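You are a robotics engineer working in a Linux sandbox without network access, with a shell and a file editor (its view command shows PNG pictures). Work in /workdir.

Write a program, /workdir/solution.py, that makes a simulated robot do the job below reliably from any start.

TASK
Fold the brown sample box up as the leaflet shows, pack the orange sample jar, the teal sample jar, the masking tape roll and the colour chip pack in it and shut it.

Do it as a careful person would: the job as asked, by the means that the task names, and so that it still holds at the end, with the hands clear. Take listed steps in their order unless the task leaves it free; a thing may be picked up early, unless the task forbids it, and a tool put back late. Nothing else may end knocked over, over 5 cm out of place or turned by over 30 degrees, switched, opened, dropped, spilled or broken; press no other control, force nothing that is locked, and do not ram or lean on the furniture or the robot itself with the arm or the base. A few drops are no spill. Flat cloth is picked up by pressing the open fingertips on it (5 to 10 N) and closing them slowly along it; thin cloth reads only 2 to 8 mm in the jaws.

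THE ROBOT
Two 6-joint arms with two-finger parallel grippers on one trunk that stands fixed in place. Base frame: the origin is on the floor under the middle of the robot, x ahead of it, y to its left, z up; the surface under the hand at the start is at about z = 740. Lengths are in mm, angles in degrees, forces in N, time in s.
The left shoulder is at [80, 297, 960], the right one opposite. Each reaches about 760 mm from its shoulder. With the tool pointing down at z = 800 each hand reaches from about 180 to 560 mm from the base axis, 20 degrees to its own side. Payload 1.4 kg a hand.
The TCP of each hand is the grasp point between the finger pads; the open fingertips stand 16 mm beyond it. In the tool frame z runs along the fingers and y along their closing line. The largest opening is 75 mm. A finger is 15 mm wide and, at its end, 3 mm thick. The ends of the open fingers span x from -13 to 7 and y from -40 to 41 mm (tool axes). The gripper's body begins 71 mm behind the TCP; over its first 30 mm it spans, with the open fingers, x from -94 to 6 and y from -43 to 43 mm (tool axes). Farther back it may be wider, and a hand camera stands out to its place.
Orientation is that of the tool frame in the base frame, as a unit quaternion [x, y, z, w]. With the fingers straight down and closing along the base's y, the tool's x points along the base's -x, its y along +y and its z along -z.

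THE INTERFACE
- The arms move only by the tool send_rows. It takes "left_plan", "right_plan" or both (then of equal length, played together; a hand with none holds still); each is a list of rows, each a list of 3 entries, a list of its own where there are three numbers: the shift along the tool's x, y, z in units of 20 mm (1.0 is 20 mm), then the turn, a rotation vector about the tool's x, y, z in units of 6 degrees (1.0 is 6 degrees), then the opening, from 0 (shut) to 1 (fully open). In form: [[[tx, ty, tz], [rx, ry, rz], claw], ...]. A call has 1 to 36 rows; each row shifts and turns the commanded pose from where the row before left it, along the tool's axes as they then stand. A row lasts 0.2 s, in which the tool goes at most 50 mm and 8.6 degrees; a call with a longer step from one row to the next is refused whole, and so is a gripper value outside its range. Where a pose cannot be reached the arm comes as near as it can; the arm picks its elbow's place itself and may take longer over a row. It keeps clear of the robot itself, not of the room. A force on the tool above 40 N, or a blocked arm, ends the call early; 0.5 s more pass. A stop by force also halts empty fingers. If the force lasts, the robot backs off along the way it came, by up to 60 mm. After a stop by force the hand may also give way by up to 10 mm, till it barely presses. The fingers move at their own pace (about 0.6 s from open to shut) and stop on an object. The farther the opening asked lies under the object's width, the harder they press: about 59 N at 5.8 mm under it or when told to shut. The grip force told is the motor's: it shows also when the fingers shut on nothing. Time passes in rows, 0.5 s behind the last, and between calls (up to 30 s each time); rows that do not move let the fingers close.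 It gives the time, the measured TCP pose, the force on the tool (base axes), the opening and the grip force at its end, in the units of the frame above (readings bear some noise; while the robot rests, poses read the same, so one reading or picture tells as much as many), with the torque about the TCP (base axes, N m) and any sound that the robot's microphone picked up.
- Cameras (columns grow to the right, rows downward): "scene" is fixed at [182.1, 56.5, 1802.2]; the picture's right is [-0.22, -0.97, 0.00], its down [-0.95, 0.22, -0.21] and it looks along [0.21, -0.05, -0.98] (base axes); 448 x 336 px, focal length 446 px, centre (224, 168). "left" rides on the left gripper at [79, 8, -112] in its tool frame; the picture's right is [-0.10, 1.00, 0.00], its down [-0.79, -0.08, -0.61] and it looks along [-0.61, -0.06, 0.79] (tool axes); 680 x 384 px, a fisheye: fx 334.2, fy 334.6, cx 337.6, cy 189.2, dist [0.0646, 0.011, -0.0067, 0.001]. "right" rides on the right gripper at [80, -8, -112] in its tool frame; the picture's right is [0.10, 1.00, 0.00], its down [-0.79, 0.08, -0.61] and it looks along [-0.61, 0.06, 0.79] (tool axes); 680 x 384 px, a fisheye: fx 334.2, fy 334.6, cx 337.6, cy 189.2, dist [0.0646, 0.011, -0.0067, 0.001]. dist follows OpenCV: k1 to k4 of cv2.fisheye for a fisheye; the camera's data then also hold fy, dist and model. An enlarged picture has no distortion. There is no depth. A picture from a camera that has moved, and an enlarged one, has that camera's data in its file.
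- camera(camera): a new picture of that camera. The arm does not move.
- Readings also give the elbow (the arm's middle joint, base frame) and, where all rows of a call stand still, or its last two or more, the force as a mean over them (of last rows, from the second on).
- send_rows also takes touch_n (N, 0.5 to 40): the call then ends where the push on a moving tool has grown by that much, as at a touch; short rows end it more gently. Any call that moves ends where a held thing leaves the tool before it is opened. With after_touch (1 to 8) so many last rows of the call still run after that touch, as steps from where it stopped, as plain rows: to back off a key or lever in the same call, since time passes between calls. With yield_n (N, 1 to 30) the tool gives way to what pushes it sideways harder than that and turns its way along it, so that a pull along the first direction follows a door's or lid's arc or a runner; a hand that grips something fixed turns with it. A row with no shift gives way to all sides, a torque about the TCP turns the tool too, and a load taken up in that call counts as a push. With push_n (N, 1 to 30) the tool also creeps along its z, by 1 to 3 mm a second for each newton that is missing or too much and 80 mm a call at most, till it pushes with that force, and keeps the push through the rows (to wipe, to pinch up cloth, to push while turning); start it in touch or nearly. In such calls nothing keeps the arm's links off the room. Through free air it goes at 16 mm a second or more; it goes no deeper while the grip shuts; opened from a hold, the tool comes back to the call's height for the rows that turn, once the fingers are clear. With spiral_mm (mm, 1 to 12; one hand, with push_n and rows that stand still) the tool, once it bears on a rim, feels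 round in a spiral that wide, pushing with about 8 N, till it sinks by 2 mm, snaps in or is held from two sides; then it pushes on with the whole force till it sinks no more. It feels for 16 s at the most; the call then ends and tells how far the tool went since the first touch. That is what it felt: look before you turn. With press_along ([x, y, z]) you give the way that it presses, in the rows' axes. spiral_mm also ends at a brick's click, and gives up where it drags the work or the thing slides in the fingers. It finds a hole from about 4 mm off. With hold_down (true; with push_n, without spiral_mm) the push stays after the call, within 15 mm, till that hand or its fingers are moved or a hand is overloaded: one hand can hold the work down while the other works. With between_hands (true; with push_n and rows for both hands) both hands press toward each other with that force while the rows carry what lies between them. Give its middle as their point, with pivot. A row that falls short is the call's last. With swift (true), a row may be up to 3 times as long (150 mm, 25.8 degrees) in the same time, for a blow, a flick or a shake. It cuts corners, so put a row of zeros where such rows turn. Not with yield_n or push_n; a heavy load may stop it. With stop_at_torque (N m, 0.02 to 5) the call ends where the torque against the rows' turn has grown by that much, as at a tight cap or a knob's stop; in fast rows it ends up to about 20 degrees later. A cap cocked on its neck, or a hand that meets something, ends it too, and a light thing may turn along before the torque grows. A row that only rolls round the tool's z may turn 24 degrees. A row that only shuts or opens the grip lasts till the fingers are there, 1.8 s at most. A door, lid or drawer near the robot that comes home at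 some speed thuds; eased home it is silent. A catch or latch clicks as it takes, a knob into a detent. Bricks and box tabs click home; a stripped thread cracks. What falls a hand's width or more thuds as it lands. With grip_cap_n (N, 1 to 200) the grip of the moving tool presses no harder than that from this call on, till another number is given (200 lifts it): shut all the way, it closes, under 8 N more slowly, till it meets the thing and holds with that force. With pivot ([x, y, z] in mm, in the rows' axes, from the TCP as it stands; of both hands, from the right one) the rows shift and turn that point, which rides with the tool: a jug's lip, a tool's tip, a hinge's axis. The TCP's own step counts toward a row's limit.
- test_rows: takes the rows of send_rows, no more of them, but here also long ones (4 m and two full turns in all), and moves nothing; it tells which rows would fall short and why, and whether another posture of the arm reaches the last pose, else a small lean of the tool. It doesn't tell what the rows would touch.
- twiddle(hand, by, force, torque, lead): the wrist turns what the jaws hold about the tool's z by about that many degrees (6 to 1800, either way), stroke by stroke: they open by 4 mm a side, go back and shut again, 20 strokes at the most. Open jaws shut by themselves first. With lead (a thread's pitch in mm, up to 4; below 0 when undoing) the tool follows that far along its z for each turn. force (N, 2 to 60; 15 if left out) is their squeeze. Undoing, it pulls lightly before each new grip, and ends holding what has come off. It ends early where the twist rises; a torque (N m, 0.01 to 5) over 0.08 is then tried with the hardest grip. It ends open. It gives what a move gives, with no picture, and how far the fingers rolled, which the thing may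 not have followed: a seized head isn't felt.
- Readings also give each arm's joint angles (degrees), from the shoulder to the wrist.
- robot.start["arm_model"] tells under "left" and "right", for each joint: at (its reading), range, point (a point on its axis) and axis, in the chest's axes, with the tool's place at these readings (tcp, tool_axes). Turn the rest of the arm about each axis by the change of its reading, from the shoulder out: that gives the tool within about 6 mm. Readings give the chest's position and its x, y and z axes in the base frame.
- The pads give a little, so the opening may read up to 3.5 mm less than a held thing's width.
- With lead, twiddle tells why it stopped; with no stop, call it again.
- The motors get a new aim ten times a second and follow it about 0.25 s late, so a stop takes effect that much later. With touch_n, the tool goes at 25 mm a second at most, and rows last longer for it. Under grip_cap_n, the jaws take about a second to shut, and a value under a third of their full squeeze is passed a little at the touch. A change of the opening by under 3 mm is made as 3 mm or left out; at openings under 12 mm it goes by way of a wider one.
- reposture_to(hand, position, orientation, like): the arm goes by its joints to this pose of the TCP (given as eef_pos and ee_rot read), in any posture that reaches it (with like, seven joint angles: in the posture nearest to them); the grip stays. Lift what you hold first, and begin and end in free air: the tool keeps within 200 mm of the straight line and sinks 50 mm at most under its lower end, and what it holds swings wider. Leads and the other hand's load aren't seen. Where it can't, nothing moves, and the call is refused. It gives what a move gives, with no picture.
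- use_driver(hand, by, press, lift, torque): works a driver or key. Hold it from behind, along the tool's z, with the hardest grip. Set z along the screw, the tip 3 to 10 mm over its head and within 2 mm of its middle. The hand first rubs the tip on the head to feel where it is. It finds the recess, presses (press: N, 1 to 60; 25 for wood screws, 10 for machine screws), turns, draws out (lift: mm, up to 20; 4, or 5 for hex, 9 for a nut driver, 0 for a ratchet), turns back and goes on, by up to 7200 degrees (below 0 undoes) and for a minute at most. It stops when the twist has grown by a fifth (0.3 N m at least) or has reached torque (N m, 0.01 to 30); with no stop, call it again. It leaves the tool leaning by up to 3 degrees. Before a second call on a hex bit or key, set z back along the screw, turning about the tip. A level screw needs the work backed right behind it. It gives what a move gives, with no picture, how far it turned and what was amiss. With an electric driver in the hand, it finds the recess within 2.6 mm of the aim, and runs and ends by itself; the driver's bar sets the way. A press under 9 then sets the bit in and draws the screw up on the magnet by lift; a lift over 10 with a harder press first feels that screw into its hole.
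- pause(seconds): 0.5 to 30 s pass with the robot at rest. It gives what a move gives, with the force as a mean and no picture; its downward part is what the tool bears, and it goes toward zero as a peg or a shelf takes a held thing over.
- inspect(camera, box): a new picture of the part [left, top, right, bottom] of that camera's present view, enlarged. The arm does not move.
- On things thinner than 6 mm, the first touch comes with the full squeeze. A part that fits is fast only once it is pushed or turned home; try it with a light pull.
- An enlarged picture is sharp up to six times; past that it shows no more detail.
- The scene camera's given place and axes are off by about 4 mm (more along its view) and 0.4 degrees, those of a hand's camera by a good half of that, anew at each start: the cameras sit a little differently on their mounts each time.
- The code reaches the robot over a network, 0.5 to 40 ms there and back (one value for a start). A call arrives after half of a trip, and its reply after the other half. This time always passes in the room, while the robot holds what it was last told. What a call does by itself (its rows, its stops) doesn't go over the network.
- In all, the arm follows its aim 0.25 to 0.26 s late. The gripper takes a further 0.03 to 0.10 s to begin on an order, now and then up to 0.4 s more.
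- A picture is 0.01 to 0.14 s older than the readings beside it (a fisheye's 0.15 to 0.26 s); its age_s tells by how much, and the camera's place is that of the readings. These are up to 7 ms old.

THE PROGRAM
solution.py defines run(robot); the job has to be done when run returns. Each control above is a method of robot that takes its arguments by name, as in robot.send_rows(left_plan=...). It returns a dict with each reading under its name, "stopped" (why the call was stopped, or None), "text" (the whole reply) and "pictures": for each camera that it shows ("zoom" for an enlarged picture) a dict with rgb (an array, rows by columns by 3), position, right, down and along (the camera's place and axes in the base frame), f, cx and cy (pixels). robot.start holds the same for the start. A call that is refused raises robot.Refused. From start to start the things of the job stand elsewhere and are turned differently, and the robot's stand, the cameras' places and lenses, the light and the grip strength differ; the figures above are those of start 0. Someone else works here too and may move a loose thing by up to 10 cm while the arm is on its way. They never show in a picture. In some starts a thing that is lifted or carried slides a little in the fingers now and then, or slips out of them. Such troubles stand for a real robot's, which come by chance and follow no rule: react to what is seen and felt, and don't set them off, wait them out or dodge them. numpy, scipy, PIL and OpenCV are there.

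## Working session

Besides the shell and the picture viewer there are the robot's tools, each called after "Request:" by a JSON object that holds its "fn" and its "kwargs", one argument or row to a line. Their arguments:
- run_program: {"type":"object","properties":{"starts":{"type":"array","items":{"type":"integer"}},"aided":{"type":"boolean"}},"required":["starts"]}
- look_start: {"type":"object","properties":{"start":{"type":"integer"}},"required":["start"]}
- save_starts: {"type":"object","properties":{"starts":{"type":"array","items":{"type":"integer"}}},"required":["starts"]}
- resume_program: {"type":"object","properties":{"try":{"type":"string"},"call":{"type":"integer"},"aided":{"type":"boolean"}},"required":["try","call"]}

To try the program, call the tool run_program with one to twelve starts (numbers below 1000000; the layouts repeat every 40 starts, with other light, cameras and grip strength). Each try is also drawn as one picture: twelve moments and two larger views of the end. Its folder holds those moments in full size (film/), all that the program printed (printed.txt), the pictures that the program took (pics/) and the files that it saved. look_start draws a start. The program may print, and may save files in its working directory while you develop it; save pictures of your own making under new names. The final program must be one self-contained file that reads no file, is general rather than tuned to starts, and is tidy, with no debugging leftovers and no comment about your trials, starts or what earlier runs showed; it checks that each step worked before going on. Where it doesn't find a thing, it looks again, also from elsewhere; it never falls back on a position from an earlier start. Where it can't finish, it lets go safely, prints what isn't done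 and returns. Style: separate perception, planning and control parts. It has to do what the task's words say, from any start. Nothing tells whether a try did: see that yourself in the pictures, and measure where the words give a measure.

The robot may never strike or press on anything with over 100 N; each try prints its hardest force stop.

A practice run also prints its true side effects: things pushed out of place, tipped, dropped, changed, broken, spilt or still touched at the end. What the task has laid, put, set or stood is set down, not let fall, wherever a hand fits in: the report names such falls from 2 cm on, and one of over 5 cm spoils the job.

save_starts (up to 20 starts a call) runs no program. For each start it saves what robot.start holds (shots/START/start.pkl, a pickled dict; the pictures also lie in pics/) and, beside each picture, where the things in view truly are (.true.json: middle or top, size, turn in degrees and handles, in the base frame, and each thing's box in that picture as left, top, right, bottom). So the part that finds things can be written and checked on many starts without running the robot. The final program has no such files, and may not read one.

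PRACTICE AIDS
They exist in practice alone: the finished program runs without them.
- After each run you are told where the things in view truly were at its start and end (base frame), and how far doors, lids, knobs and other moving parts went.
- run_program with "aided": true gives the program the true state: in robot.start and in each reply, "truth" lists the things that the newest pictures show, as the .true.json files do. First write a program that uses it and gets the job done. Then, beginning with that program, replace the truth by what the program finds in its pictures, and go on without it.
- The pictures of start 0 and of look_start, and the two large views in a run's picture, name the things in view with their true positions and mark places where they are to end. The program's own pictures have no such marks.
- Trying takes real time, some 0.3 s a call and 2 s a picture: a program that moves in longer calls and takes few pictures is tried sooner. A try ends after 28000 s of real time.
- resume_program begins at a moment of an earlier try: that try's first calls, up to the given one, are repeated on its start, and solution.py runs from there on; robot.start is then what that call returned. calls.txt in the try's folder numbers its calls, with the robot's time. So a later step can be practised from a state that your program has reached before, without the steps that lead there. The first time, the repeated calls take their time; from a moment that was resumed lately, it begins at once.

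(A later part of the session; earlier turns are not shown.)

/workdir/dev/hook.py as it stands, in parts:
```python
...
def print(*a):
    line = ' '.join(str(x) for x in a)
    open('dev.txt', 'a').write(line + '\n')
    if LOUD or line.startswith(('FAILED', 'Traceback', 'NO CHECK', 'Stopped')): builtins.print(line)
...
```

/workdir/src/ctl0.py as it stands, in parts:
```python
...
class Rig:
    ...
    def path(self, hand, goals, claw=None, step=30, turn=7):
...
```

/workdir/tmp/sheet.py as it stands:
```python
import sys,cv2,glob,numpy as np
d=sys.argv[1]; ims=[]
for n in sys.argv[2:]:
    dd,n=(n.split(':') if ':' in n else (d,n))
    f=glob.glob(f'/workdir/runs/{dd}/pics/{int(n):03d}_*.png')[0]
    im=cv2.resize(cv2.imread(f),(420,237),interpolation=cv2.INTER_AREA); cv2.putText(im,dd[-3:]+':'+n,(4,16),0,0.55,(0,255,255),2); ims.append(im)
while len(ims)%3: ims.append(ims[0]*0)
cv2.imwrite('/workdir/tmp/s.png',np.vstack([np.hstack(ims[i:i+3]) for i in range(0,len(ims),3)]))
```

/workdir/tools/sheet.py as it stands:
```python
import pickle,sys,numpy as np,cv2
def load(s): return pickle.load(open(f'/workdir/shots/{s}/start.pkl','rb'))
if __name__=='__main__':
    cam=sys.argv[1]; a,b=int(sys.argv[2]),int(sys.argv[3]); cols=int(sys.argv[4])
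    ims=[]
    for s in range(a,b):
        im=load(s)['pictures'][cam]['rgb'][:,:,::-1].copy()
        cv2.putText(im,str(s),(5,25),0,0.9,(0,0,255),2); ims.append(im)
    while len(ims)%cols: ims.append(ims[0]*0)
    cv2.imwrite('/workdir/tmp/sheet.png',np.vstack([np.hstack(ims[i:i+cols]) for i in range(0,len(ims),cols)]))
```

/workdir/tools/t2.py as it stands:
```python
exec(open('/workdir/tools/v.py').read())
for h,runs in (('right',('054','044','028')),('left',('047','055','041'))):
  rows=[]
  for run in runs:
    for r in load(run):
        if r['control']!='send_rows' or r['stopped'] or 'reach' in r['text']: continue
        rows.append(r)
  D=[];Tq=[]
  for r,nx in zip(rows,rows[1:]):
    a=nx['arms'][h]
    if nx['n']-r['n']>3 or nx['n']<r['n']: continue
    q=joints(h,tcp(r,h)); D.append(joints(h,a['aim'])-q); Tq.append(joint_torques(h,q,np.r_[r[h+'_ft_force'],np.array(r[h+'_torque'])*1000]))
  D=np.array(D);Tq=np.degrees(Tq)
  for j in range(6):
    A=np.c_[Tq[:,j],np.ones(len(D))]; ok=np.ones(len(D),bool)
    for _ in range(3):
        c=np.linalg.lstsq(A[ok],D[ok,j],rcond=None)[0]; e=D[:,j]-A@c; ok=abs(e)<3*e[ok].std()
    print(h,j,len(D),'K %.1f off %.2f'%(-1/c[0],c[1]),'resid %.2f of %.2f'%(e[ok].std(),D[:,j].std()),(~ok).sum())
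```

```bash
cd /workdir; grep -l "seek_thing" tmp/*.py tools/*.py | xargs ls -lt | head; ls runs/111_start474/pics | tail -8; cat tools/f.py; cat m.sh; ls tools; sed -n 545,564p fin/e_planning.py
```

```text
-rw-r--r-- 1 agent agent   778 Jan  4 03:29 tmp/g1.py
-rw-r--r-- 1 agent agent   691 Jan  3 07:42 tmp/t2.py
-rw-r--r-- 1 agent agent 14626 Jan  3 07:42 tmp/ed90.py
-rw-r--r-- 1 agent agent   686 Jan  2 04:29 tmp/o4.py
945_left.json
945_left.png
948_left.json
948_left.png
961_right.json
961_right.png
964_right.json
964_right.png
import pickle,sys,glob,json,time
for _f in sorted(glob.glob('/workdir/fin/*.py')): exec(open(_f).read())
np.set_printoptions(precision=1,suppress=True,linewidth=200)
_s=open('/workdir/tools/v.py').read(); exec(_s[_s.index('def load'):])
_s=open('/workdir/tools/layouts.py').read(); exec(_s[:_s.index('if __name__')])
_h=open('/workdir/dev/hook.py').read(); exec(_h[_h.index('def freeze'):_h.index('def checkpoint')])
def rdir(run,start): return glob.glob(f'/workdir/runs/{run}_*{start}')[0] if start is not None else glob.glob(f'/workdir/runs/{run}_*')[0]
def logs(run,start=None): return {r['n']:r for r in pickle.load(open(rdir(run,start)+'/log.pkl','rb'))}
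def fits(run,start=None):
    out=[]; view=None
    def stream():
        h=open(rdir(run,start)+'/fits.pkl','rb')
        while True:
            try: yield from pickle.load(h)
            except EOFError: return
    for f in stream():
        view=thaw(f['view'],None,{}) or view
        if not hasattr(view,'cast'): view.cast=np.subtract(view.brown or BROWN,BROWN)
        out.append(dict(f,view=view,args=thaw(f['args'],None,{}),fit=thaw(f['fit'],None,{})))
    return out
def ckjob(run,start=None,i=-1):
    f=sorted(glob.glob(rdir(run,start)+'/ck_*.pkl'),key=lambda f:float(f.split('ck_')[1].split('_')[0]))[i]
    return thaw(pickle.load(open(f,'rb'))[0],None,{})
def trace(run,start,a,b,name,hand='right',along=0):
    L=logs(run,start); box=[f for f in fits(run,start) if f['n']<=a][-1]['fit'].box; box=box.changed(box_pose(*box.place))
    cut=Section(box,name,along,1)
    for n in range(a+1,b+1):
        r=L[n]; x=r['arms'][hand]; o=''
        if x['force'] is None: continue
        for T in (x['at'],x['goal']):
            inner=np.sign(T[:3,1]@cut.n); t=apply(T,[0,inner*x['width']/2,16])-cut.spot(0)
            o+=' a%6.1f z%6.1f k%5.1f roll%6.1f yaw%5.1f |'%(t@cut.n,t[2],t@cut.k,bearing(-T[2,2],-T[:3,2]@cut.n),np.degrees(np.arcsin(T[:3,1]@cut.k)))
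        F=np.array(x['force']); g=re.search(hand+r'_finger_force: ([\d.]+)',r['text'])[1]
        print(n,r['control'][:5],o,'w%5.1f g%5s'%(x['width'],g),'F n%4.0f k%4.0f z%4.0f'%(F@cut.n,F@cut.k,F[2]),'STOP'*('stopped in' in r['text']))
Box.rocked=0
#!/bin/bash
# m.sh [final] | m.sh 'python statements appended after the hook' [files]
cd /workdir
if [ "$1" = final ]; then cat fin/*.py > solution.py; else s="$1"; shift; (cat fin/*.py dev/hook.py "$@"; echo "$s") > solution.py; fi
python3 -m py_compile solution.py
body.py
body2.py
cal1.py
cal2.py
cal3.py
cat.py
clear.py
d.sh
dev.py
ed.py
f.py
feas.py
feas2.py
kp.py
kp2.py
kp3.py
layouts.py
pics.py
reach.py
rect.py
sheet.py
t1.py
t10.py
t2.py
t3.py
t4.py
t5.py
t6.py
t7.py
t8.py
t9.py
tk.py
tops.py
v.py
def plan_wedge(box):
    yield Plan('left', box, [Move(wedge(box, 125, 66)), Move(wedge(box, 76, 60, 4))], list(PANELS))


# ---------------------------------------------------------------- planning: packing

PITCHES = (0, 20, 26, 32, 38, -10)
GENTLE = 12


def grip_cost(hand, pitch):
    return max(pitch / 15, -pitch / 7) + 2 * (hand == 'right')


def grip_pose(thing, pitch):
    """The hand round a thing, closing across its width."""
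    R = rot(Y, -pitch) @ DOWN
    return thing.T @ pose(13 * Z - R @ [-3, 0, TIP - 8], R)
```

```bash
cd /workdir; for d in runs/112_*; do echo $d $(tail -1 $d/calls.txt) $(cat $d/printed.txt); done; ls runs/112_start491/film
```

```text
runs/112_start483 900 1831.1 s send_rows
runs/112_start487 878 1815.9 s send_rows
runs/112_start490 868 1764.6 s send_rows
runs/112_start491 1262 2649.2 s send_rows
runs/112_start497 959 2066.0 s send_rows Stopped because the orange sample jar could not be put in the box. Not done: packing the things, shutting the lid.
runs/112_start499 881 1814.9 s send_rows
runs/112_start501 983 1990.4 s send_rows
runs/112_start502 839 1753.9 s send_rows
runs/112_start503 1016 2035.7 s send_rows
runs/112_start508 920 1911.8 s send_rows
runs/112_start510 843 1727.6 s send_rows
runs/112_start513 946 1943.9 s send_rows
00_0s.png
01_47s.png
02_137s.png
03_225s.png
04_369s.png
05_579s.png
06_890s.png
07_1107s.png
08_1370s.png
09_1689s.png
10_2309s.png
11_2649s.png
```

```bash
cd /workdir; a=""; for d in runs/112_*; do n=$(ls $d/pics | grep right.png | sed 's/_.*//' | sort -n | tail -1); a="$a $(basename $d):$n"; done; python3 tmp/sheet.py x $a; cat tmp/t2.py; ls runs/111_start474; grep -n "notice\|seek_thing" dev/hook.py
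```

```text
exec(open('tools/f.py').read())
for s in (117,46,49,50,80,97,70,44,48):
    ch=[];th=[]
    for f in fits('089',f'start{s}'):
        if f['kind']=='align' and f['fit'].share()<0.8:
            box=f['args'][0]; new=Sight(f['view']).align(box); E=inv(f['fit'].box.B)@new.box.B
            if np.linalg.norm(E[:3,3])>1.5: print(s,f['n'],'%.2f->%.2f'%(f['fit'].share(),new.share()),E[:3,3],rotvec(E[:3,:3])[2].round(1),'total',(inv(box.B)@new.box.B)[:3,3])
        if f['kind']=='thing' and f['fit'][0]>0.5 and len(th)<22:
            m,T=seek_thing(f['view'],*f['args']); th.append('%s%.0f>%.0f'%(f['args'][0].name[0],100*f['fit'][0],100*m)+'!'*int(gap(T,f['fit'][1])[0]>3))
    print(s,*th)
calls.txt
ck_1104.0_536.pkl
ck_1202.9_588.pkl
ck_1379.7_670.pkl
ck_1380.7_671.pkl
ck_1444.9_706.pkl
ck_1445.9_707.pkl
ck_170.9_81.pkl
ck_1729.3_850.pkl
ck_1850.8_901.pkl
ck_246.5_119.pkl
ck_503.8_246.pkl
ck_504.8_247.pkl
ck_535.0_264.pkl
ck_787.2_379.pkl
ck_999.0_485.pkl
dev.txt
film
film.png
fits.pkl
log.pkl
pics
printed.txt
solution.py
table.pkl
105:_notice = Job.notice
106:_seek = seek_thing
107:def seek_thing(view, thing, box, middle, reach):
```

View /workdir/tmp/s.png

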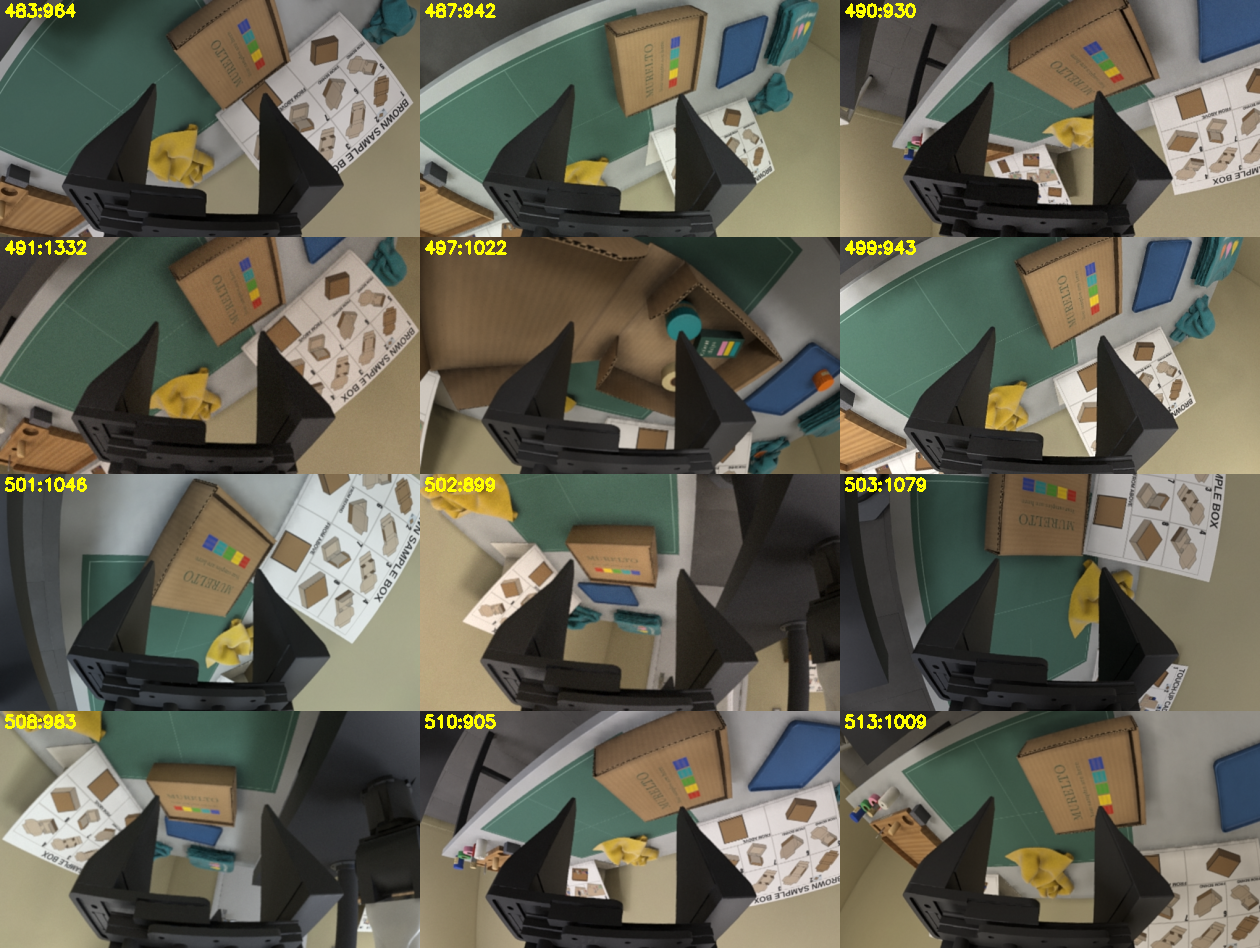

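View /workdir/runs/112_start491/film.png

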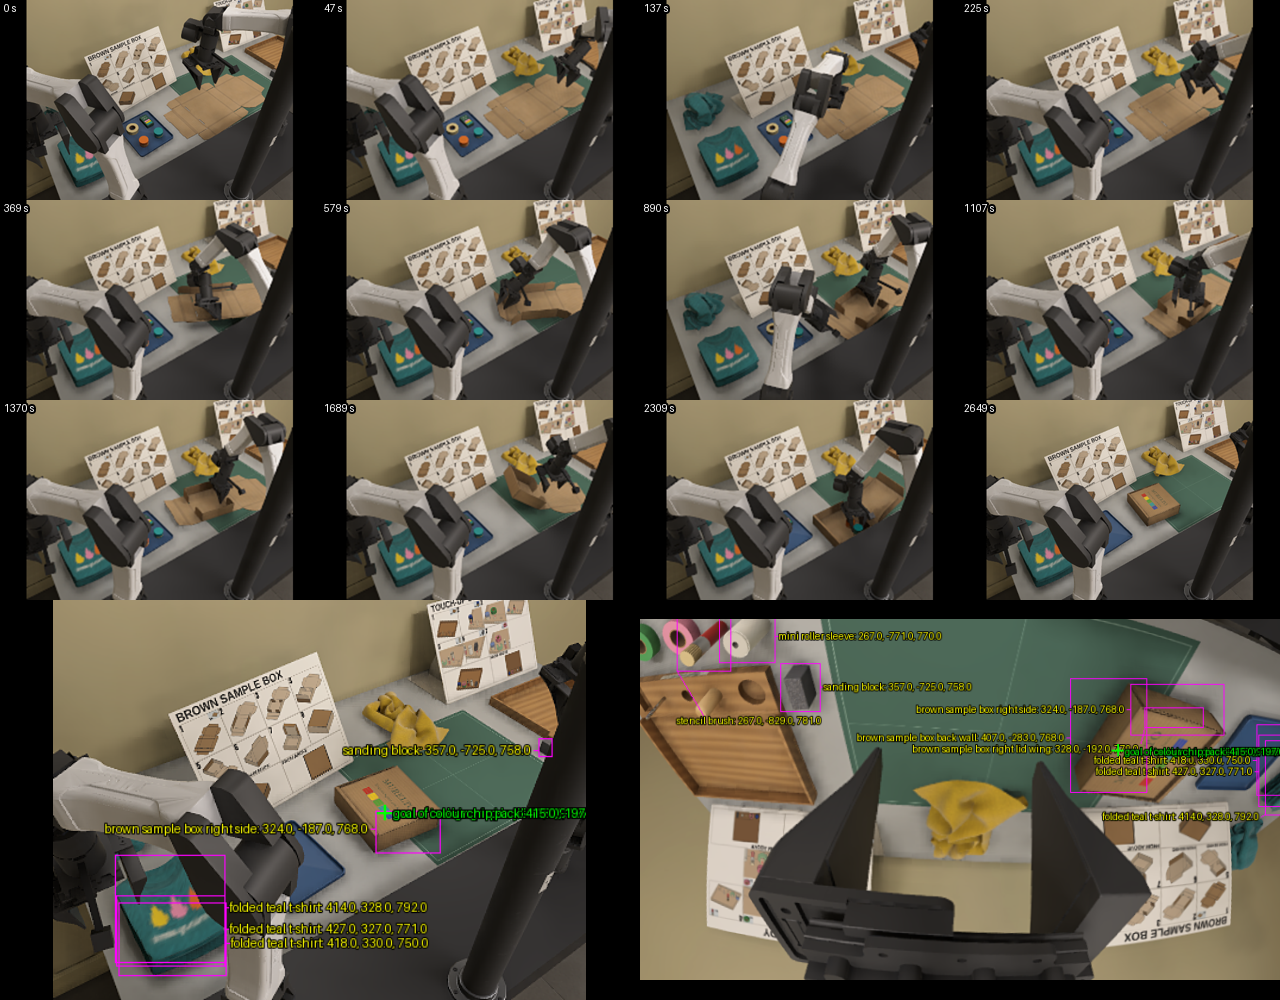

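```bash
cd /workdir; python3 - <<'E'
import glob,re,os
d='runs/112_start491'
calls=[l.split() for l in open(d+'/calls.txt') if l[0].isdigit()]
cams=[(int(c[0]),float(c[1])) for c in calls if c[3]=='camera']
pics=sorted((int(os.path.basename(f).split('_')[0]),os.path.basename(f).split('_')[1][0]) for f in glob.glob(d+'/pics/*.png'))
pics=[p for p in pics if p[0]>0]
print(len(cams),len(pics))
print('  '.join(f'{p[0]}{p[1]}@{c[1]:.0f}' for p,c in zip(pics,cams) if 700<c[1]<1560))
E
```

```text
177 177
378r@719  381r@725  397r@760  400r@763  403r@769  418r@803  421r@808  424r@816  440r@851  445l@864  449r@877  458l@891  471r@914  475l@929  480r@942  488l@956  501r@979  506l@994  510r@1006  518l@1021  531r@1043  536l@1058  540r@1071  549l@1086  563r@1109  567l@1124  571r@1137  578l@1150  592r@1172  596l@1187  600r@1200  609l@1215  623r@1238  627l@1252  631r@1264  640l@1280  654r@1302  658r@1312  661r@1322  675r@1342  679l@1354  683r@1368  692l@1381  705r@1415  711l@1432  717r@1446  725l@1460  754r@1500  776r@1534  779r@1541  793r@1558
```

```bash
cd /workdir; python3 tmp/sheet.py 112_start491 440 445 458 471 488 501 518 549 640 654 692 705; grep -n "def plan_raise_front" -B32 -A30 fin/e_planning.py; sed -n '/^41[0-9] /,/^46[0-9] /p' runs/112_start491/calls.txt | awk '{printf "%s:%s:%s  ", $1,$2,$4} END{print ""}'
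```

```text
352-    side, start, press = PANELS[name][0], box.angles[name], 7
353-    su, sv = np.sign(np.mean(PANELS[name][3], 0))
354-    c, k = box.crease(name)
355-    middle = box.at(su * 85, sv * 30)
356-    for camera, lean, ahead in itertools.product((1, -1), (0, 12, -12), (0, 10, 20)):
357-        T = grasp_pose(box, name, (su * 124, sv * 120), camera, lean)
358-        if T[:3, 0] @ (T[:3, 3] - c) > 0:
359-            T = grasp_pose(box, name, (su * 124, sv * 130), camera, lean)
360-        turned = lambda angle, tilt=min(box.angles[side], 87): box.carried(name, T, **{name: angle, side: tilt})
361-        first, rest = start + ahead, rest_angle(held)
362-        yield Plan('right', box, [
363-            Move(Step(turned(first, box.angles[side]) @ pose([0, 0, -40]), 36 + ahead)),
364-            Move(turned(first, box.angles[side]), settle=1, jaws=0),
365-            Move(*(Step(turned(a), 0, -press * Z, middle, k * 90 * (a > first)) for a in np.linspace(first, held, 18)),
366-                 turn=8, wait=10),
367-            Move(*(Step(turned(a), 0, -press * Z * (a > rest + 5), middle) for a in np.linspace(held, rest, 6)[1:]), turn=8),
368-            Move(Step(turned(rest, 95), 0, -5 * Z, dwell=2), jaws=36),
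369-            Move(turned(rest, 92) @ pose([0, 0, -45]))], [name, side], abs(lean) / 4 + ahead / 8, {name: rest - 2},
370-            feet=[box.at(su * 92, sv * 84), box.at(su * 92, 0)])
371-
372-
373-def plan_pin(box):
374-    """The shut right hand presses the base to the table."""
375-    spot = box.at(-20, -58, CARD / 2)
376-    for lean in (0, 12):
377-        R = box.B[:3, :3] @ rot(X, 10) @ rot(Y, -lean) @ DOWN
378-        yield Plan('right', box, [
379-            Move(Step(tip_pose(spot + 65 * Z, R), 0)),
380-            Move(tip_pose(spot + 3 * Z, R), settle=1.5),
381-            Move(Step(tip_pose(spot, R), 0, -25 * Z, spot), lead=0)], ['base'], lean / 4)
382-
383-
384:def plan_raise_front(box, least=76):
385-    """The left hand's lower finger slips under the tongue and swings it up about the front crease, in to a least radius."""
386-    for pitch in (10, 0, 20):
387-        cut = Section(box, 'front', 0, -1, pitch)
388-
389-        def under(a, z, inward=0, up=0):
390-            return Step(cut.hand(cut.spot(a, z), -45, -54), 54, inward * cut.n + up * Z, cut.spot(a, z))
391-
392-        def arc(angle, force=4.5):
393-            radius = np.interp(angle, (5, 35), (96, least))
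394-            return under(-radius * cos(angle), radius * sin(angle), force * sin(angle) + cos(angle), force * cos(angle))
395-
396-        yield Plan('left', box, [
397-            Move(under(-122, 40)),
398-            Move(under(-122, 3), settle=1.5),
399-            Move(under(-97, 3, 1), stride=10),
400-            Move(*map(arc, (8, 16, 25, 35, 45, 55, 65, 75, 85, 95, 103)), stride=12, wait=8),
401-            Move(arc(85, 0), arc(70, 0), arc(55, 0), under(-95, 85), under(-115, 95), stride=15)],
402-            branch('front'), abs(pitch - 10) / 5, {'front': 50})
403-
404-
405-DOUBLED = {'front': 90, 'inner': 180, 'near': 90, 'far': 90, **dict.fromkeys(EARS[:2], 90)}
406-
407-
408-def astride(box, pitch, a, z, roll, width, inward=0, down=0):
409-    """A step of the left hand over the near end of the front wall, given by its inner fingertip."""
410-    cut = Section(box, 'front', 53 * sin(pitch) / cos(pitch) - 80, -1, pitch)
411-    return Step(cut.hand(cut.spot(a, z), roll, width), width, inward * cut.n - down * Z, cut.spot(a, z))
412-
413-
414-def plan_roll_over(box):
410:893.5:send_rows  411:894.6:send_rows  412:896.2:send_rows  413:897.7:send_rows  414:898.6:send_rows  415:900.2:send_rows  416:900.9:reposture_to  417:908.1:send_rows  418:912.4:send_rows  419:913.8:pause  420:913.9:camera  421:919.6:send_rows  422:927.6:send_rows  423:929.0:pause  424:929.0:camera  425:936.8:send_rows  426:940.6:send_rows  427:942.0:pause  428:942.0:camera  429:942.8:send_rows  430:944.5:send_rows  431:945.5:send_rows  432:946.4:send_rows  433:947.9:send_rows  434:954.9:send_rows  435:956.3:pause  436:956.4:camera  437:957.1:send_rows  438:958.0:send_rows  439:958.8:send_rows  440:959.7:send_rows  441:961.2:send_rows  442:962.8:send_rows  443:963.7:send_rows  444:965.2:send_rows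  445:966.0:reposture_to  446:973.1:send_rows  447:977.5:send_rows  448:978.9:pause  449:978.9:camera  450:984.8:send_rows  451:992.4:send_rows  452:993.8:pause  453:993.8:camera  454:1001.3:send_rows  455:1005.1:send_rows  456:1006.5:pause  457:1006.5:camera  458:1007.3:send_rows  459:1009.0:send_rows  460:1009.9:send_rows  
```

View /workdir/tmp/s.png

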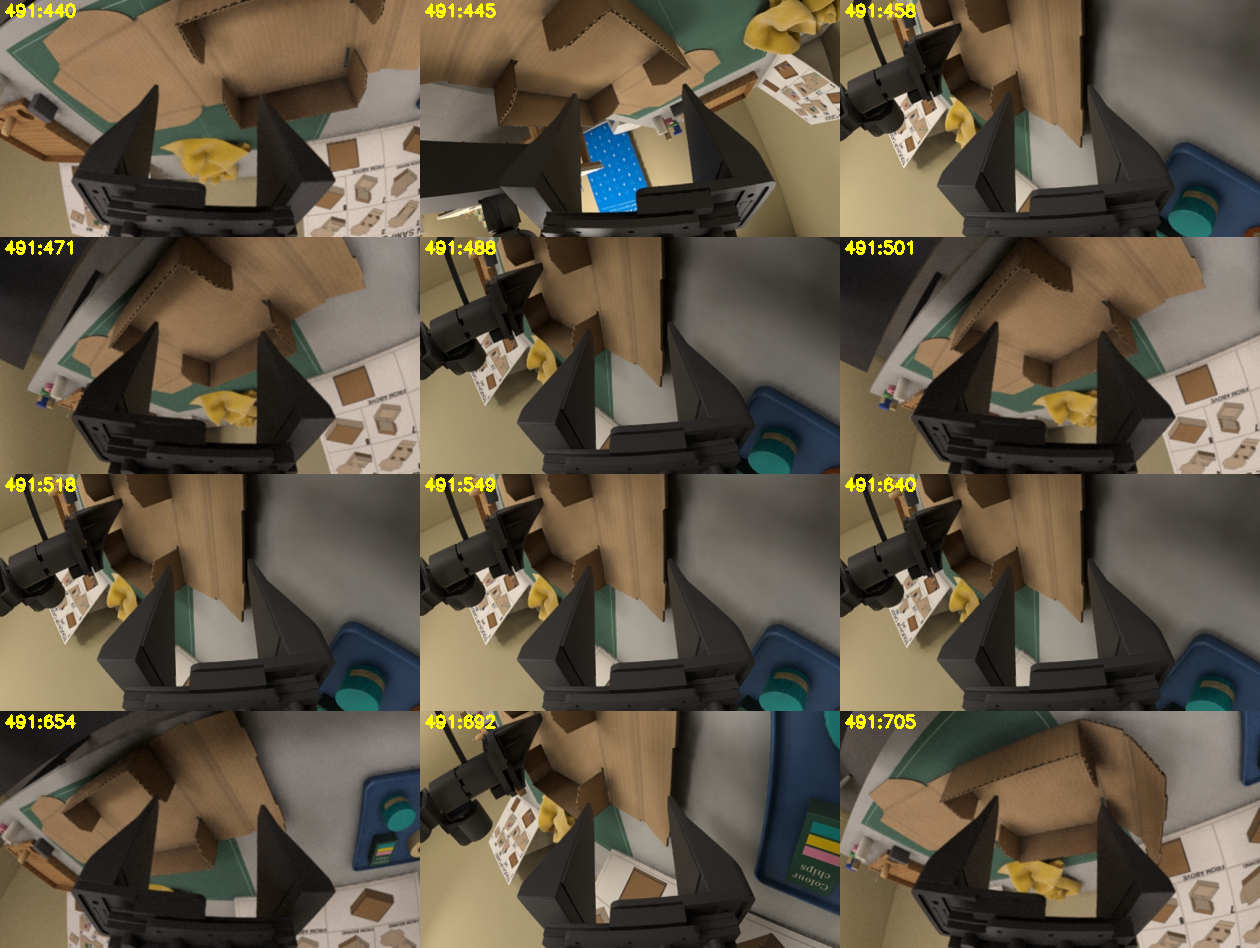

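```bash
cd /workdir; cat fin/d_control.py; sed -n '/^SHOULDER\|^SIDE/,$p' fin/a_geometry.py
```

```text
# ---------------------------------------------------------------- control

STIFFNESS = np.array([80, 80, 80, 20, 10, 10.0])
FRICTION = np.array([0.18, 1.1, 0.6, 0.55, 0.6, 0.6])
STRAIGHT = 17.0
EMPTY = 12.0


class Stopped(Failure):
    """An arm met something that it should not have."""


class Dropped(Failure):
    """A thing slipped out of the fingers."""


def give(hand, q, wrench):
    """By how many degrees the joints yield when the tool exerts a wrench."""
    return np.degrees(joint_torques(hand, q, wrench) / STIFFNESS)


class Step:
    """A true tool pose, a jaw opening and the wrench that the tool is to exert there."""

    def __init__(self, T, jaws=None, force=(0, 0, 0), at=None, moment=(0, 0, 0), dwell=0):
        lever = np.zeros(3) if at is None else at - T[:3, 3]
        self.T, self.jaws, self.contact, self.dwell = T, jaws, at, dwell
        self.wrench = np.r_[force, np.cross(lever, force) + moment]


class Move:
    """Steps made in one go. Then, in this order, the arm may settle, work its jaws and wait.

    A gauged move compares the force felt with the one meant, and makes up for the arm's give till it stops pressing.
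    A jerky move is one in which pressing fingertips slide; if that trips the force limit, it is made once more.
    """

    def __init__(self, *steps, stride=25, turn=5, lead=1.0, settle=0, jaws=None, grip=200, wait=0, gauged=False, jerky=False):
        self.steps = [step if isinstance(step, Step) else Step(step) for step in steps]
        self.stride, self.turn, self.lead, self.gauged, self.jerky = stride, turn, lead, gauged, jerky
        self.settle, self.jaws, self.grip, self.wait = settle, jaws, grip, wait


class Arm:
    """Turns true tool poses into rows for one soft arm: its aim leads the goal by the joints' give and friction."""

    def __init__(self, hand, start):
        self.hand = hand
        self.update(start)
        self.calibration = Calibration(hand, inv(self.read) @ View(start['pictures'][hand]).T)
        self.view = self.calibration.correct(start['pictures'][hand], OPEN)
        self.jaws, self.adrift, self.load = min(self.width, OPEN), False, None
        self.resync()

    def update(self, reply):
        get = lambda key: reply[f'{self.hand}_{key}']
        self.read = pose(get('eef_pos'), Rotation.from_quat(get('ee_rot')).as_matrix())
        self.width, self.grip = get('width'), get('finger_force')
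        self.force, self.posture = np.array(get('ft_force')), list(get('joint angles'))

    def resync(self):
        self.aim, self.goal, self.trim, self.gain = self.read, Step(self.at), np.zeros(6), 1.0

    @property
    def at(self):
        return chain(self.hand, joints(self.hand, self.read) + self.calibration.offset)

    @property
    def standoff(self):
        """By how many degrees the joints stand off their aim."""
        return joints(self.hand, self.aim) - joints(self.hand, self.read)

    @property
    def blocked(self):
        return np.linalg.norm(self.force + self.goal.wrench[:3]) > 15

    @property
    def lag(self):
        """How far above its goal the point is with which the tool presses down."""
        return apply(self.at @ inv(self.goal.T), self.goal.contact)[2] - self.goal.contact[2]

    def room(self, T):
        return room(self.hand, T, self.calibration.offset)

    def command(self, q, wrench):
        q = q - self.calibration.offset + self.trim + give(self.hand, q, self.gain * wrench)
        q[1:4] += max(STRAIGHT - q[2], 0) * np.array([-0.5, 1, -0.5])
        return chain(self.hand, np.clip(q, *LIMITS.T))

    def aims(self, move):
        aims, last = [], joints(self.hand, self.goal.T)
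        for step in move.steps:
            self.jaws = self.jaws if step.jaws is None else float(np.clip(step.jaws, 0, OPEN))
            far, angle = gap(self.goal.T, step.T)
            push = np.linalg.norm(step.wrench[:3] - self.goal.wrench[:3])
            count = int(np.ceil(max(far / move.stride, angle / move.turn, push / 5, 0.1)))
            shares = np.arange(1, count + 1) / count
            if move.settle and step is move.steps[-1] and far > 12:
                shares = np.r_[shares * (far - 9), far - 6, far - 3, far] / far
            for s in shares:
                q = joints(self.hand, blend(self.goal.T, step.T, s))
                self.trim = np.clip(self.trim + 3 * (q - last), -move.lead * FRICTION, move.lead * FRICTION)
                aims.append((self.command(q, (1 - s) * self.goal.wrench + s * step.wrench), self.jaws))
                last = q
            aims += aims[-1:] * step.dwell
            self.goal, self.gain = step, self.gain if step.wrench.any() else 1.0
        return aims

    def correction(self):
        """Aims that overcome the friction which keeps the joints short of the goal, and any sag beyond that."""
        q = joints(self.hand, self.goal.T)
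        error = q - joints(self.hand, self.at)
        unloaded = self.standoff - give(self.hand, q, self.gain * self.goal.wrench)
        sag = unloaded - np.clip(unloaded, -1.15 * FRICTION, 1.15 * FRICTION)
        held, way = self.standoff - sag, np.sign(error)
        self.trim = sag + np.where(abs(error) > 0.08, way * np.maximum(0.85 * FRICTION, way * held), 0.5 * held)
        return [(self.command(q, self.goal.wrench), self.jaws)] * 2

    def rows(self, aims):
        """Up to a call's worth of rows, each with its aim and the number of aims reached by then."""
        rows, last = [], self.aim
        for index, (T, jaws) in enumerate(aims):
            far, angle = gap(last, T)
            count, first = int(np.ceil(max(far / 48, angle / 8.3, 0.1))), last
            for s in np.arange(1, count + 1) / count:
                aim = blend(first, T, s)
                D, last = inv(last) @ aim, aim
                row = [(D[:3, 3] / 20).tolist(), (rotvec(D[:3, :3]) / 6).tolist(), jaws / OPEN]
                rows.append((row, aim, index + int(s == 1)))
        return rows[:36]


class Rig:
    """Both arms, the cameras and the microphone."""

    def __init__(self, robot):
        self.robot, self.clicks = robot, 0
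        self.arms = {hand: Arm(hand, robot.start) for hand in SIDE}
        self.scene = View(robot.start['pictures']['scene'])

    def call(self, control, **arguments):
        try:
            reply = getattr(self.robot, control)(**arguments)
        except self.robot.Refused as refusal:
            for arm in self.arms.values():
                arm.goal = Step(arm.at)
            raise Stopped(f'{control} was refused: {refusal}')
        if 'left_eef_pos' in reply:
            for arm in self.arms.values():
                arm.update(reply)
        self.clicks += sum(line.count('click') for line in reply['text'].split('\n') if line.startswith('heard'))
        return reply

    def send(self, arm, aims, **options):
        """Plays aims. A stop takes both arms' aims back to where they are; a change in the grip is no reason to end."""
        other = next(other for other in self.arms.values() if other is not arm)
        while aims:
            rows, targets, done = zip(*arm.rows(aims))
            reply = self.call('send_rows', **{arm.hand + '_plan': list(rows)}, **options)
            stopped = reply['stopped'] or ('would meet' in reply['text'] and 'it would have met the robot') or ''
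            arm.adrift |= bool(stopped) or 'out of reach' in reply['text']
            eased_grip = 'held thing left' in stopped
            if arm.load and eased_grip:
                self.call('pause', seconds=2)
            dropped = arm.load and (arm.width < EMPTY or arm.grip < 2)
            if dropped or stopped and not eased_grip:
                arm.resync()
            else:
                arm.aim = arm.read if stopped else targets[-1]
            if reply['stopped']:
                self.restore(other, keep=eased_grip or f'({other.hand} hand)' not in reply['text'])
            if dropped:
                thing, arm.load = arm.load, None
                thing.fell = True
                raise Dropped(f'the {thing.name} slipped out of the fingers')
            if stopped and not eased_grip:
                raise Stopped(f'the {arm.hand} arm was stopped: {stopped}')
            row = re.search(r'stopped in row (\d+)', reply['text'])
            aims = aims[min(done[int(row[1]) - 1 if row else -1], len(aims) - 1) if stopped else done[-1]:]

    def restore(self, arm, keep):
        """After the other arm's stop, an arm that was holding the box presses again."""
        pressing, arm.aim, arm.adrift = arm.aim, arm.read, True
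        if keep and arm.goal.wrench.any():
            self.send(arm, [(blend(arm.read, pressing, 0.5), arm.jaws), (pressing, arm.jaws)])
        else:
            arm.resync()

    def settle(self, arm, within):
        """Brings an arm near to its goal, or eases it off what blocks it."""
        for _ in range(3):
            if gap(arm.at, arm.goal.T)[0] > within and not arm.blocked:
                self.send(arm, arm.correction())
        if arm.blocked:
            self.send(arm, [(blend(arm.aim, arm.read, 0.5), arm.jaws)])

    def make(self, arm, move):
        self.send(arm, arm.aims(move))
        if move.settle:
            self.settle(arm, move.settle)
        if move.gauged:
            meant = arm.goal.wrench[:3]
            arm.gain = np.clip(arm.gain * (meant @ meant) / max(-arm.force @ meant, 1), 0.9, 1.5)
        if move.jaws is not None:
            arm.jaws, arm.load = float(move.jaws), None
            self.send(arm, [(arm.aim, arm.jaws)], grip_cap_n=move.grip)
        if move.wait:
            self.call('pause', seconds=move.wait)

    def perform(self, hand, *moves):
        for move in moves:
            try:
                self.make(self.arms[hand], move)
            except Stopped:
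                if not move.jerky:
                    raise
                self.make(self.arms[hand], move)

    def anchor(self, hand):
        """In free air: gives the arm a known aim again after it fell short of one, or if it stands far off it."""
        arm = self.arms[hand]
        if arm.adrift or np.any(abs(arm.standoff) > FRICTION + 2):
            T = arm.read
            self.call('reposture_to', hand=hand, position=T[:3, 3].tolist(), like=arm.posture,
                      orientation=Rotation.from_matrix(T[:3, :3]).as_quat().tolist())
            arm.resync()
            arm.aim, arm.adrift = T, False

    def look(self, camera):
        """A view taken once the arms have come to rest, without what they hide."""
        self.call('pause', seconds=0.9)
        picture, own = self.call('camera', camera=camera)['pictures'][camera], self.arms.get(camera)
        view = own.calibration.correct(picture, own.width) if own else View(picture, self.scene.cast)
        for arm in self.arms.values():
            if arm.load:
                view.hide(apply(arm.at, [[0, 0, 8]]), 0.65 * arm.load.length)
            if arm is not own:
                elbow, wrist = linkage(arm.hand, joints(arm.hand, arm.at))[1][2:4]
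                view.hide(hand_points(arm.at, arm.width), 11)
                view.hide(np.linspace(elbow, wrist, 10), 40)
        return view
SIDE = {'left': 1, 'right': -1}
LIMITS = np.array([[-148, 173], [-88, 118], [2, 175], [-88, 88], [2, 178], [-118, 118]], float)


def unit(v):
    v = np.asarray(v, float)
    return v / np.maximum(np.linalg.norm(v, axis=-1, keepdims=True), 1e-9)


def sin(degrees):
    return np.sin(np.radians(degrees))


def cos(degrees):
    return np.cos(np.radians(degrees))


def bearing(x, y):
    return np.degrees(np.arctan2(y, x))


def rot(axis, degrees):
    return cv2.Rodrigues(unit(axis) * np.radians(degrees))[0]


def rotvec(R):
    return np.degrees(Rotation.from_matrix(R).as_rotvec())


def pose(p=(0, 0, 0), R=None):
    T = np.eye(4)
    T[:3, 3] = p
    if R is not None:
        T[:3, :3] = R
    return T


def nudge(x):
    """Pose from three shifts and a rotation vector."""
    return pose(x[:3], cv2.Rodrigues(np.radians(np.array(x[3:6], float)))[0])


def inv(T):
    return pose(-T[:3, :3].T @ T[:3, 3], T[:3, :3].T)


def apply(T, points):
    return np.asarray(points, float) @ T[:3, :3].T + T[:3, 3]


def moved(points, shifts):
    """The same points under each of several poses."""
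    return points @ shifts[:, :3, :3].swapaxes(1, 2) + shifts[:, None, :3, 3]


def about(point, axis, degrees):
    R = rot(axis, degrees)
    return pose(point - R @ point, R)


def axes(z, x):
    """Tool orientation whose fingers point along z and whose camera side faces x."""
    z = unit(z)
    x = unit(np.asarray(x, float) - np.dot(x, z) * z)
    return np.column_stack([x, np.cross(z, x), z])


DOWN = axes(-Z, -X)


def tip_pose(tip, R, y=0.0):
    """Tool pose that puts a fingertip, y along the closing line from the middle, at a point."""
    return pose(np.asarray(tip, float) - R @ np.array([0, y, TIP]), R)


def blend(A, B, s):
    R = A[:3, :3] @ cv2.Rodrigues(np.radians(s * rotvec(A[:3, :3].T @ B[:3, :3])))[0]
    return pose((1 - s) * A[:3, 3] + s * B[:3, 3], R)


def gap(A, B):
    return np.linalg.norm(A[:3, 3] - B[:3, 3]), np.linalg.norm(rotvec(A[:3, :3].T @ B[:3, :3]))


def solve_arm(hand, T):
    """Elbow-up joint angles for tool poses, and the length by which the arm could still stretch."""
    s = SIDE[hand]
    x, y, z, p = (np.moveaxis(T[..., :3, column], -1, 0) for column in range(4))
    w = p - 166.3 * z - 44 * x
    ahead, aside, up = w[0] - 60, w[1] - 300 * s, w[2] - 960
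    yaw = np.arctan2(aside, ahead)
    radial = lambda v: np.cos(yaw) * v[0] + np.sin(yaw) * v[1]
    pitch = np.arctan2(radial(z), z[2]) % (2 * np.pi)
    swing = np.arccos(np.clip(s * (np.sin(yaw) * z[0] - np.cos(yaw) * z[1]), -1, 1))
    square = lambda v: np.cos(pitch) * radial(v) - np.sin(pitch) * v[2]
    roll = s * np.arctan2(square(y), square(x))
    r, h = np.hypot(ahead, aside) - 20 - 74 * np.sin(pitch), up - 74 * np.cos(pitch)
    a, b, crank = 264.0, np.hypot(60, 245), np.arctan2(60, 245)
    d = np.hypot(r, h)
    bend = np.arccos(np.clip((d * d - a * a - b * b) / (2 * a * b), -1, 1))
    shoulder = np.arctan2(r, h) - np.arctan2(b * np.sin(bend), a + b * np.cos(bend))
    elbow = bend + crank
    return np.degrees(np.stack([-s * yaw, shoulder, elbow, pitch - shoulder - elbow, swing, roll], -1)), a + b - d


def joints(hand, T):
    return solve_arm(hand, T)[0]


def linkage(hand, q):
    """Tool pose for six joint angles, with a point on each joint's axis and that axis."""
    s = SIDE[hand]
    rest = np.array([[60, 300 * s, 960], [80, 300 * s, 960], [80, 300 * s, 1224], [20, 300 * s, 1469],
                     [20, 300 * s, 1543], [20, 300 * s, 1543]], float)
    T, points, directions = np.eye(4), [], []
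    for point, axis, angle in zip(rest, (-s * Z, Y, Y, Y, -s * X, Y), q):
        points.append(apply(T, point))
        directions.append(T[:3, :3] @ axis)
        T = T @ about(point, axis, angle)
    return T @ pose([64, 133.7 * s, 1543], axes(-s * Y, X)), np.array(points), np.array(directions)


def chain(hand, q):
    return linkage(hand, q)[0]


def joint_torques(hand, q, wrench):
    """Torques (N m) with which the tool exerts a force (N) and a moment about the TCP (N mm)."""
    T, points, directions = linkage(hand, q)
    return ((np.cross(T[:3, 3] - points, wrench[:3]) + wrench[3:]) * directions).sum(1) / 1000


BALLS = np.array([[-15, 0, -13, 1], [87, 0, -121, 1], [-41, 0, -68, 1], [-44, 0, -166, 1.0]])
RADII = np.array([53, 27, 79, 36])


def body_clearance(T):
    """Distance of the hand, as balls round its fingers, camera, body and wrist, from the platform and the arms' columns."""
    x, y, z = np.moveaxis(T[..., :3, :] @ BALLS.T, -2, 0)
    platform = np.linalg.norm(np.maximum([x - PLATFORM, abs(y) - 460, z - 847], 0), axis=0) - RADII
    column = np.hypot(x - 84, abs(y) - 300) - RADII - 25
    return np.minimum(platform[..., :3].min(-1), column[..., 1::2].min(-1))


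def room(hand, T, offset=0):
    """How far tool poses lie inside what the arm can do; negative where it cannot take them."""
    q, stretch = solve_arm(hand, T)
    free = np.minimum(q - offset - LIMITS[:, 0], LIMITS[:, 1] - q + offset).min(-1)
    return np.minimum(np.minimum(stretch, free), (body_clearance(T) - 8) / 2)


def hand_shape():
    """Points on one finger, with y from its pad, and on the hand's body and camera."""
    finger = [(x, y, TIP - s) for s in range(8, 81, 8) for y in (0, min(3 + 0.3 * s, 24))
              for x in np.linspace(np.interp(s, (0, 20, 40, 54, 64, 70), (-6, -23, -40, -58, -78, -98)), 7, 3 + s // 10)]
    block = lambda *spans: list(itertools.product(*(np.linspace(a, b, int((b - a) / 18) + 2) for a, b in spans)))
    body = block((-96, 6), (-43, 43), (-88, -66)) + block((-73, -15), (-29, 29), (-200, -100))
    return np.array(finger), np.array(body + block((72, 100), (-20, 20), (-138, -107)))


FINGER, BODY = hand_shape()


def hand_points(T, width):
    finger = FINGER + [0, width / 2, 0]
    return apply(T, np.r_[finger, finger * [1, -1, 1], BODY])
```

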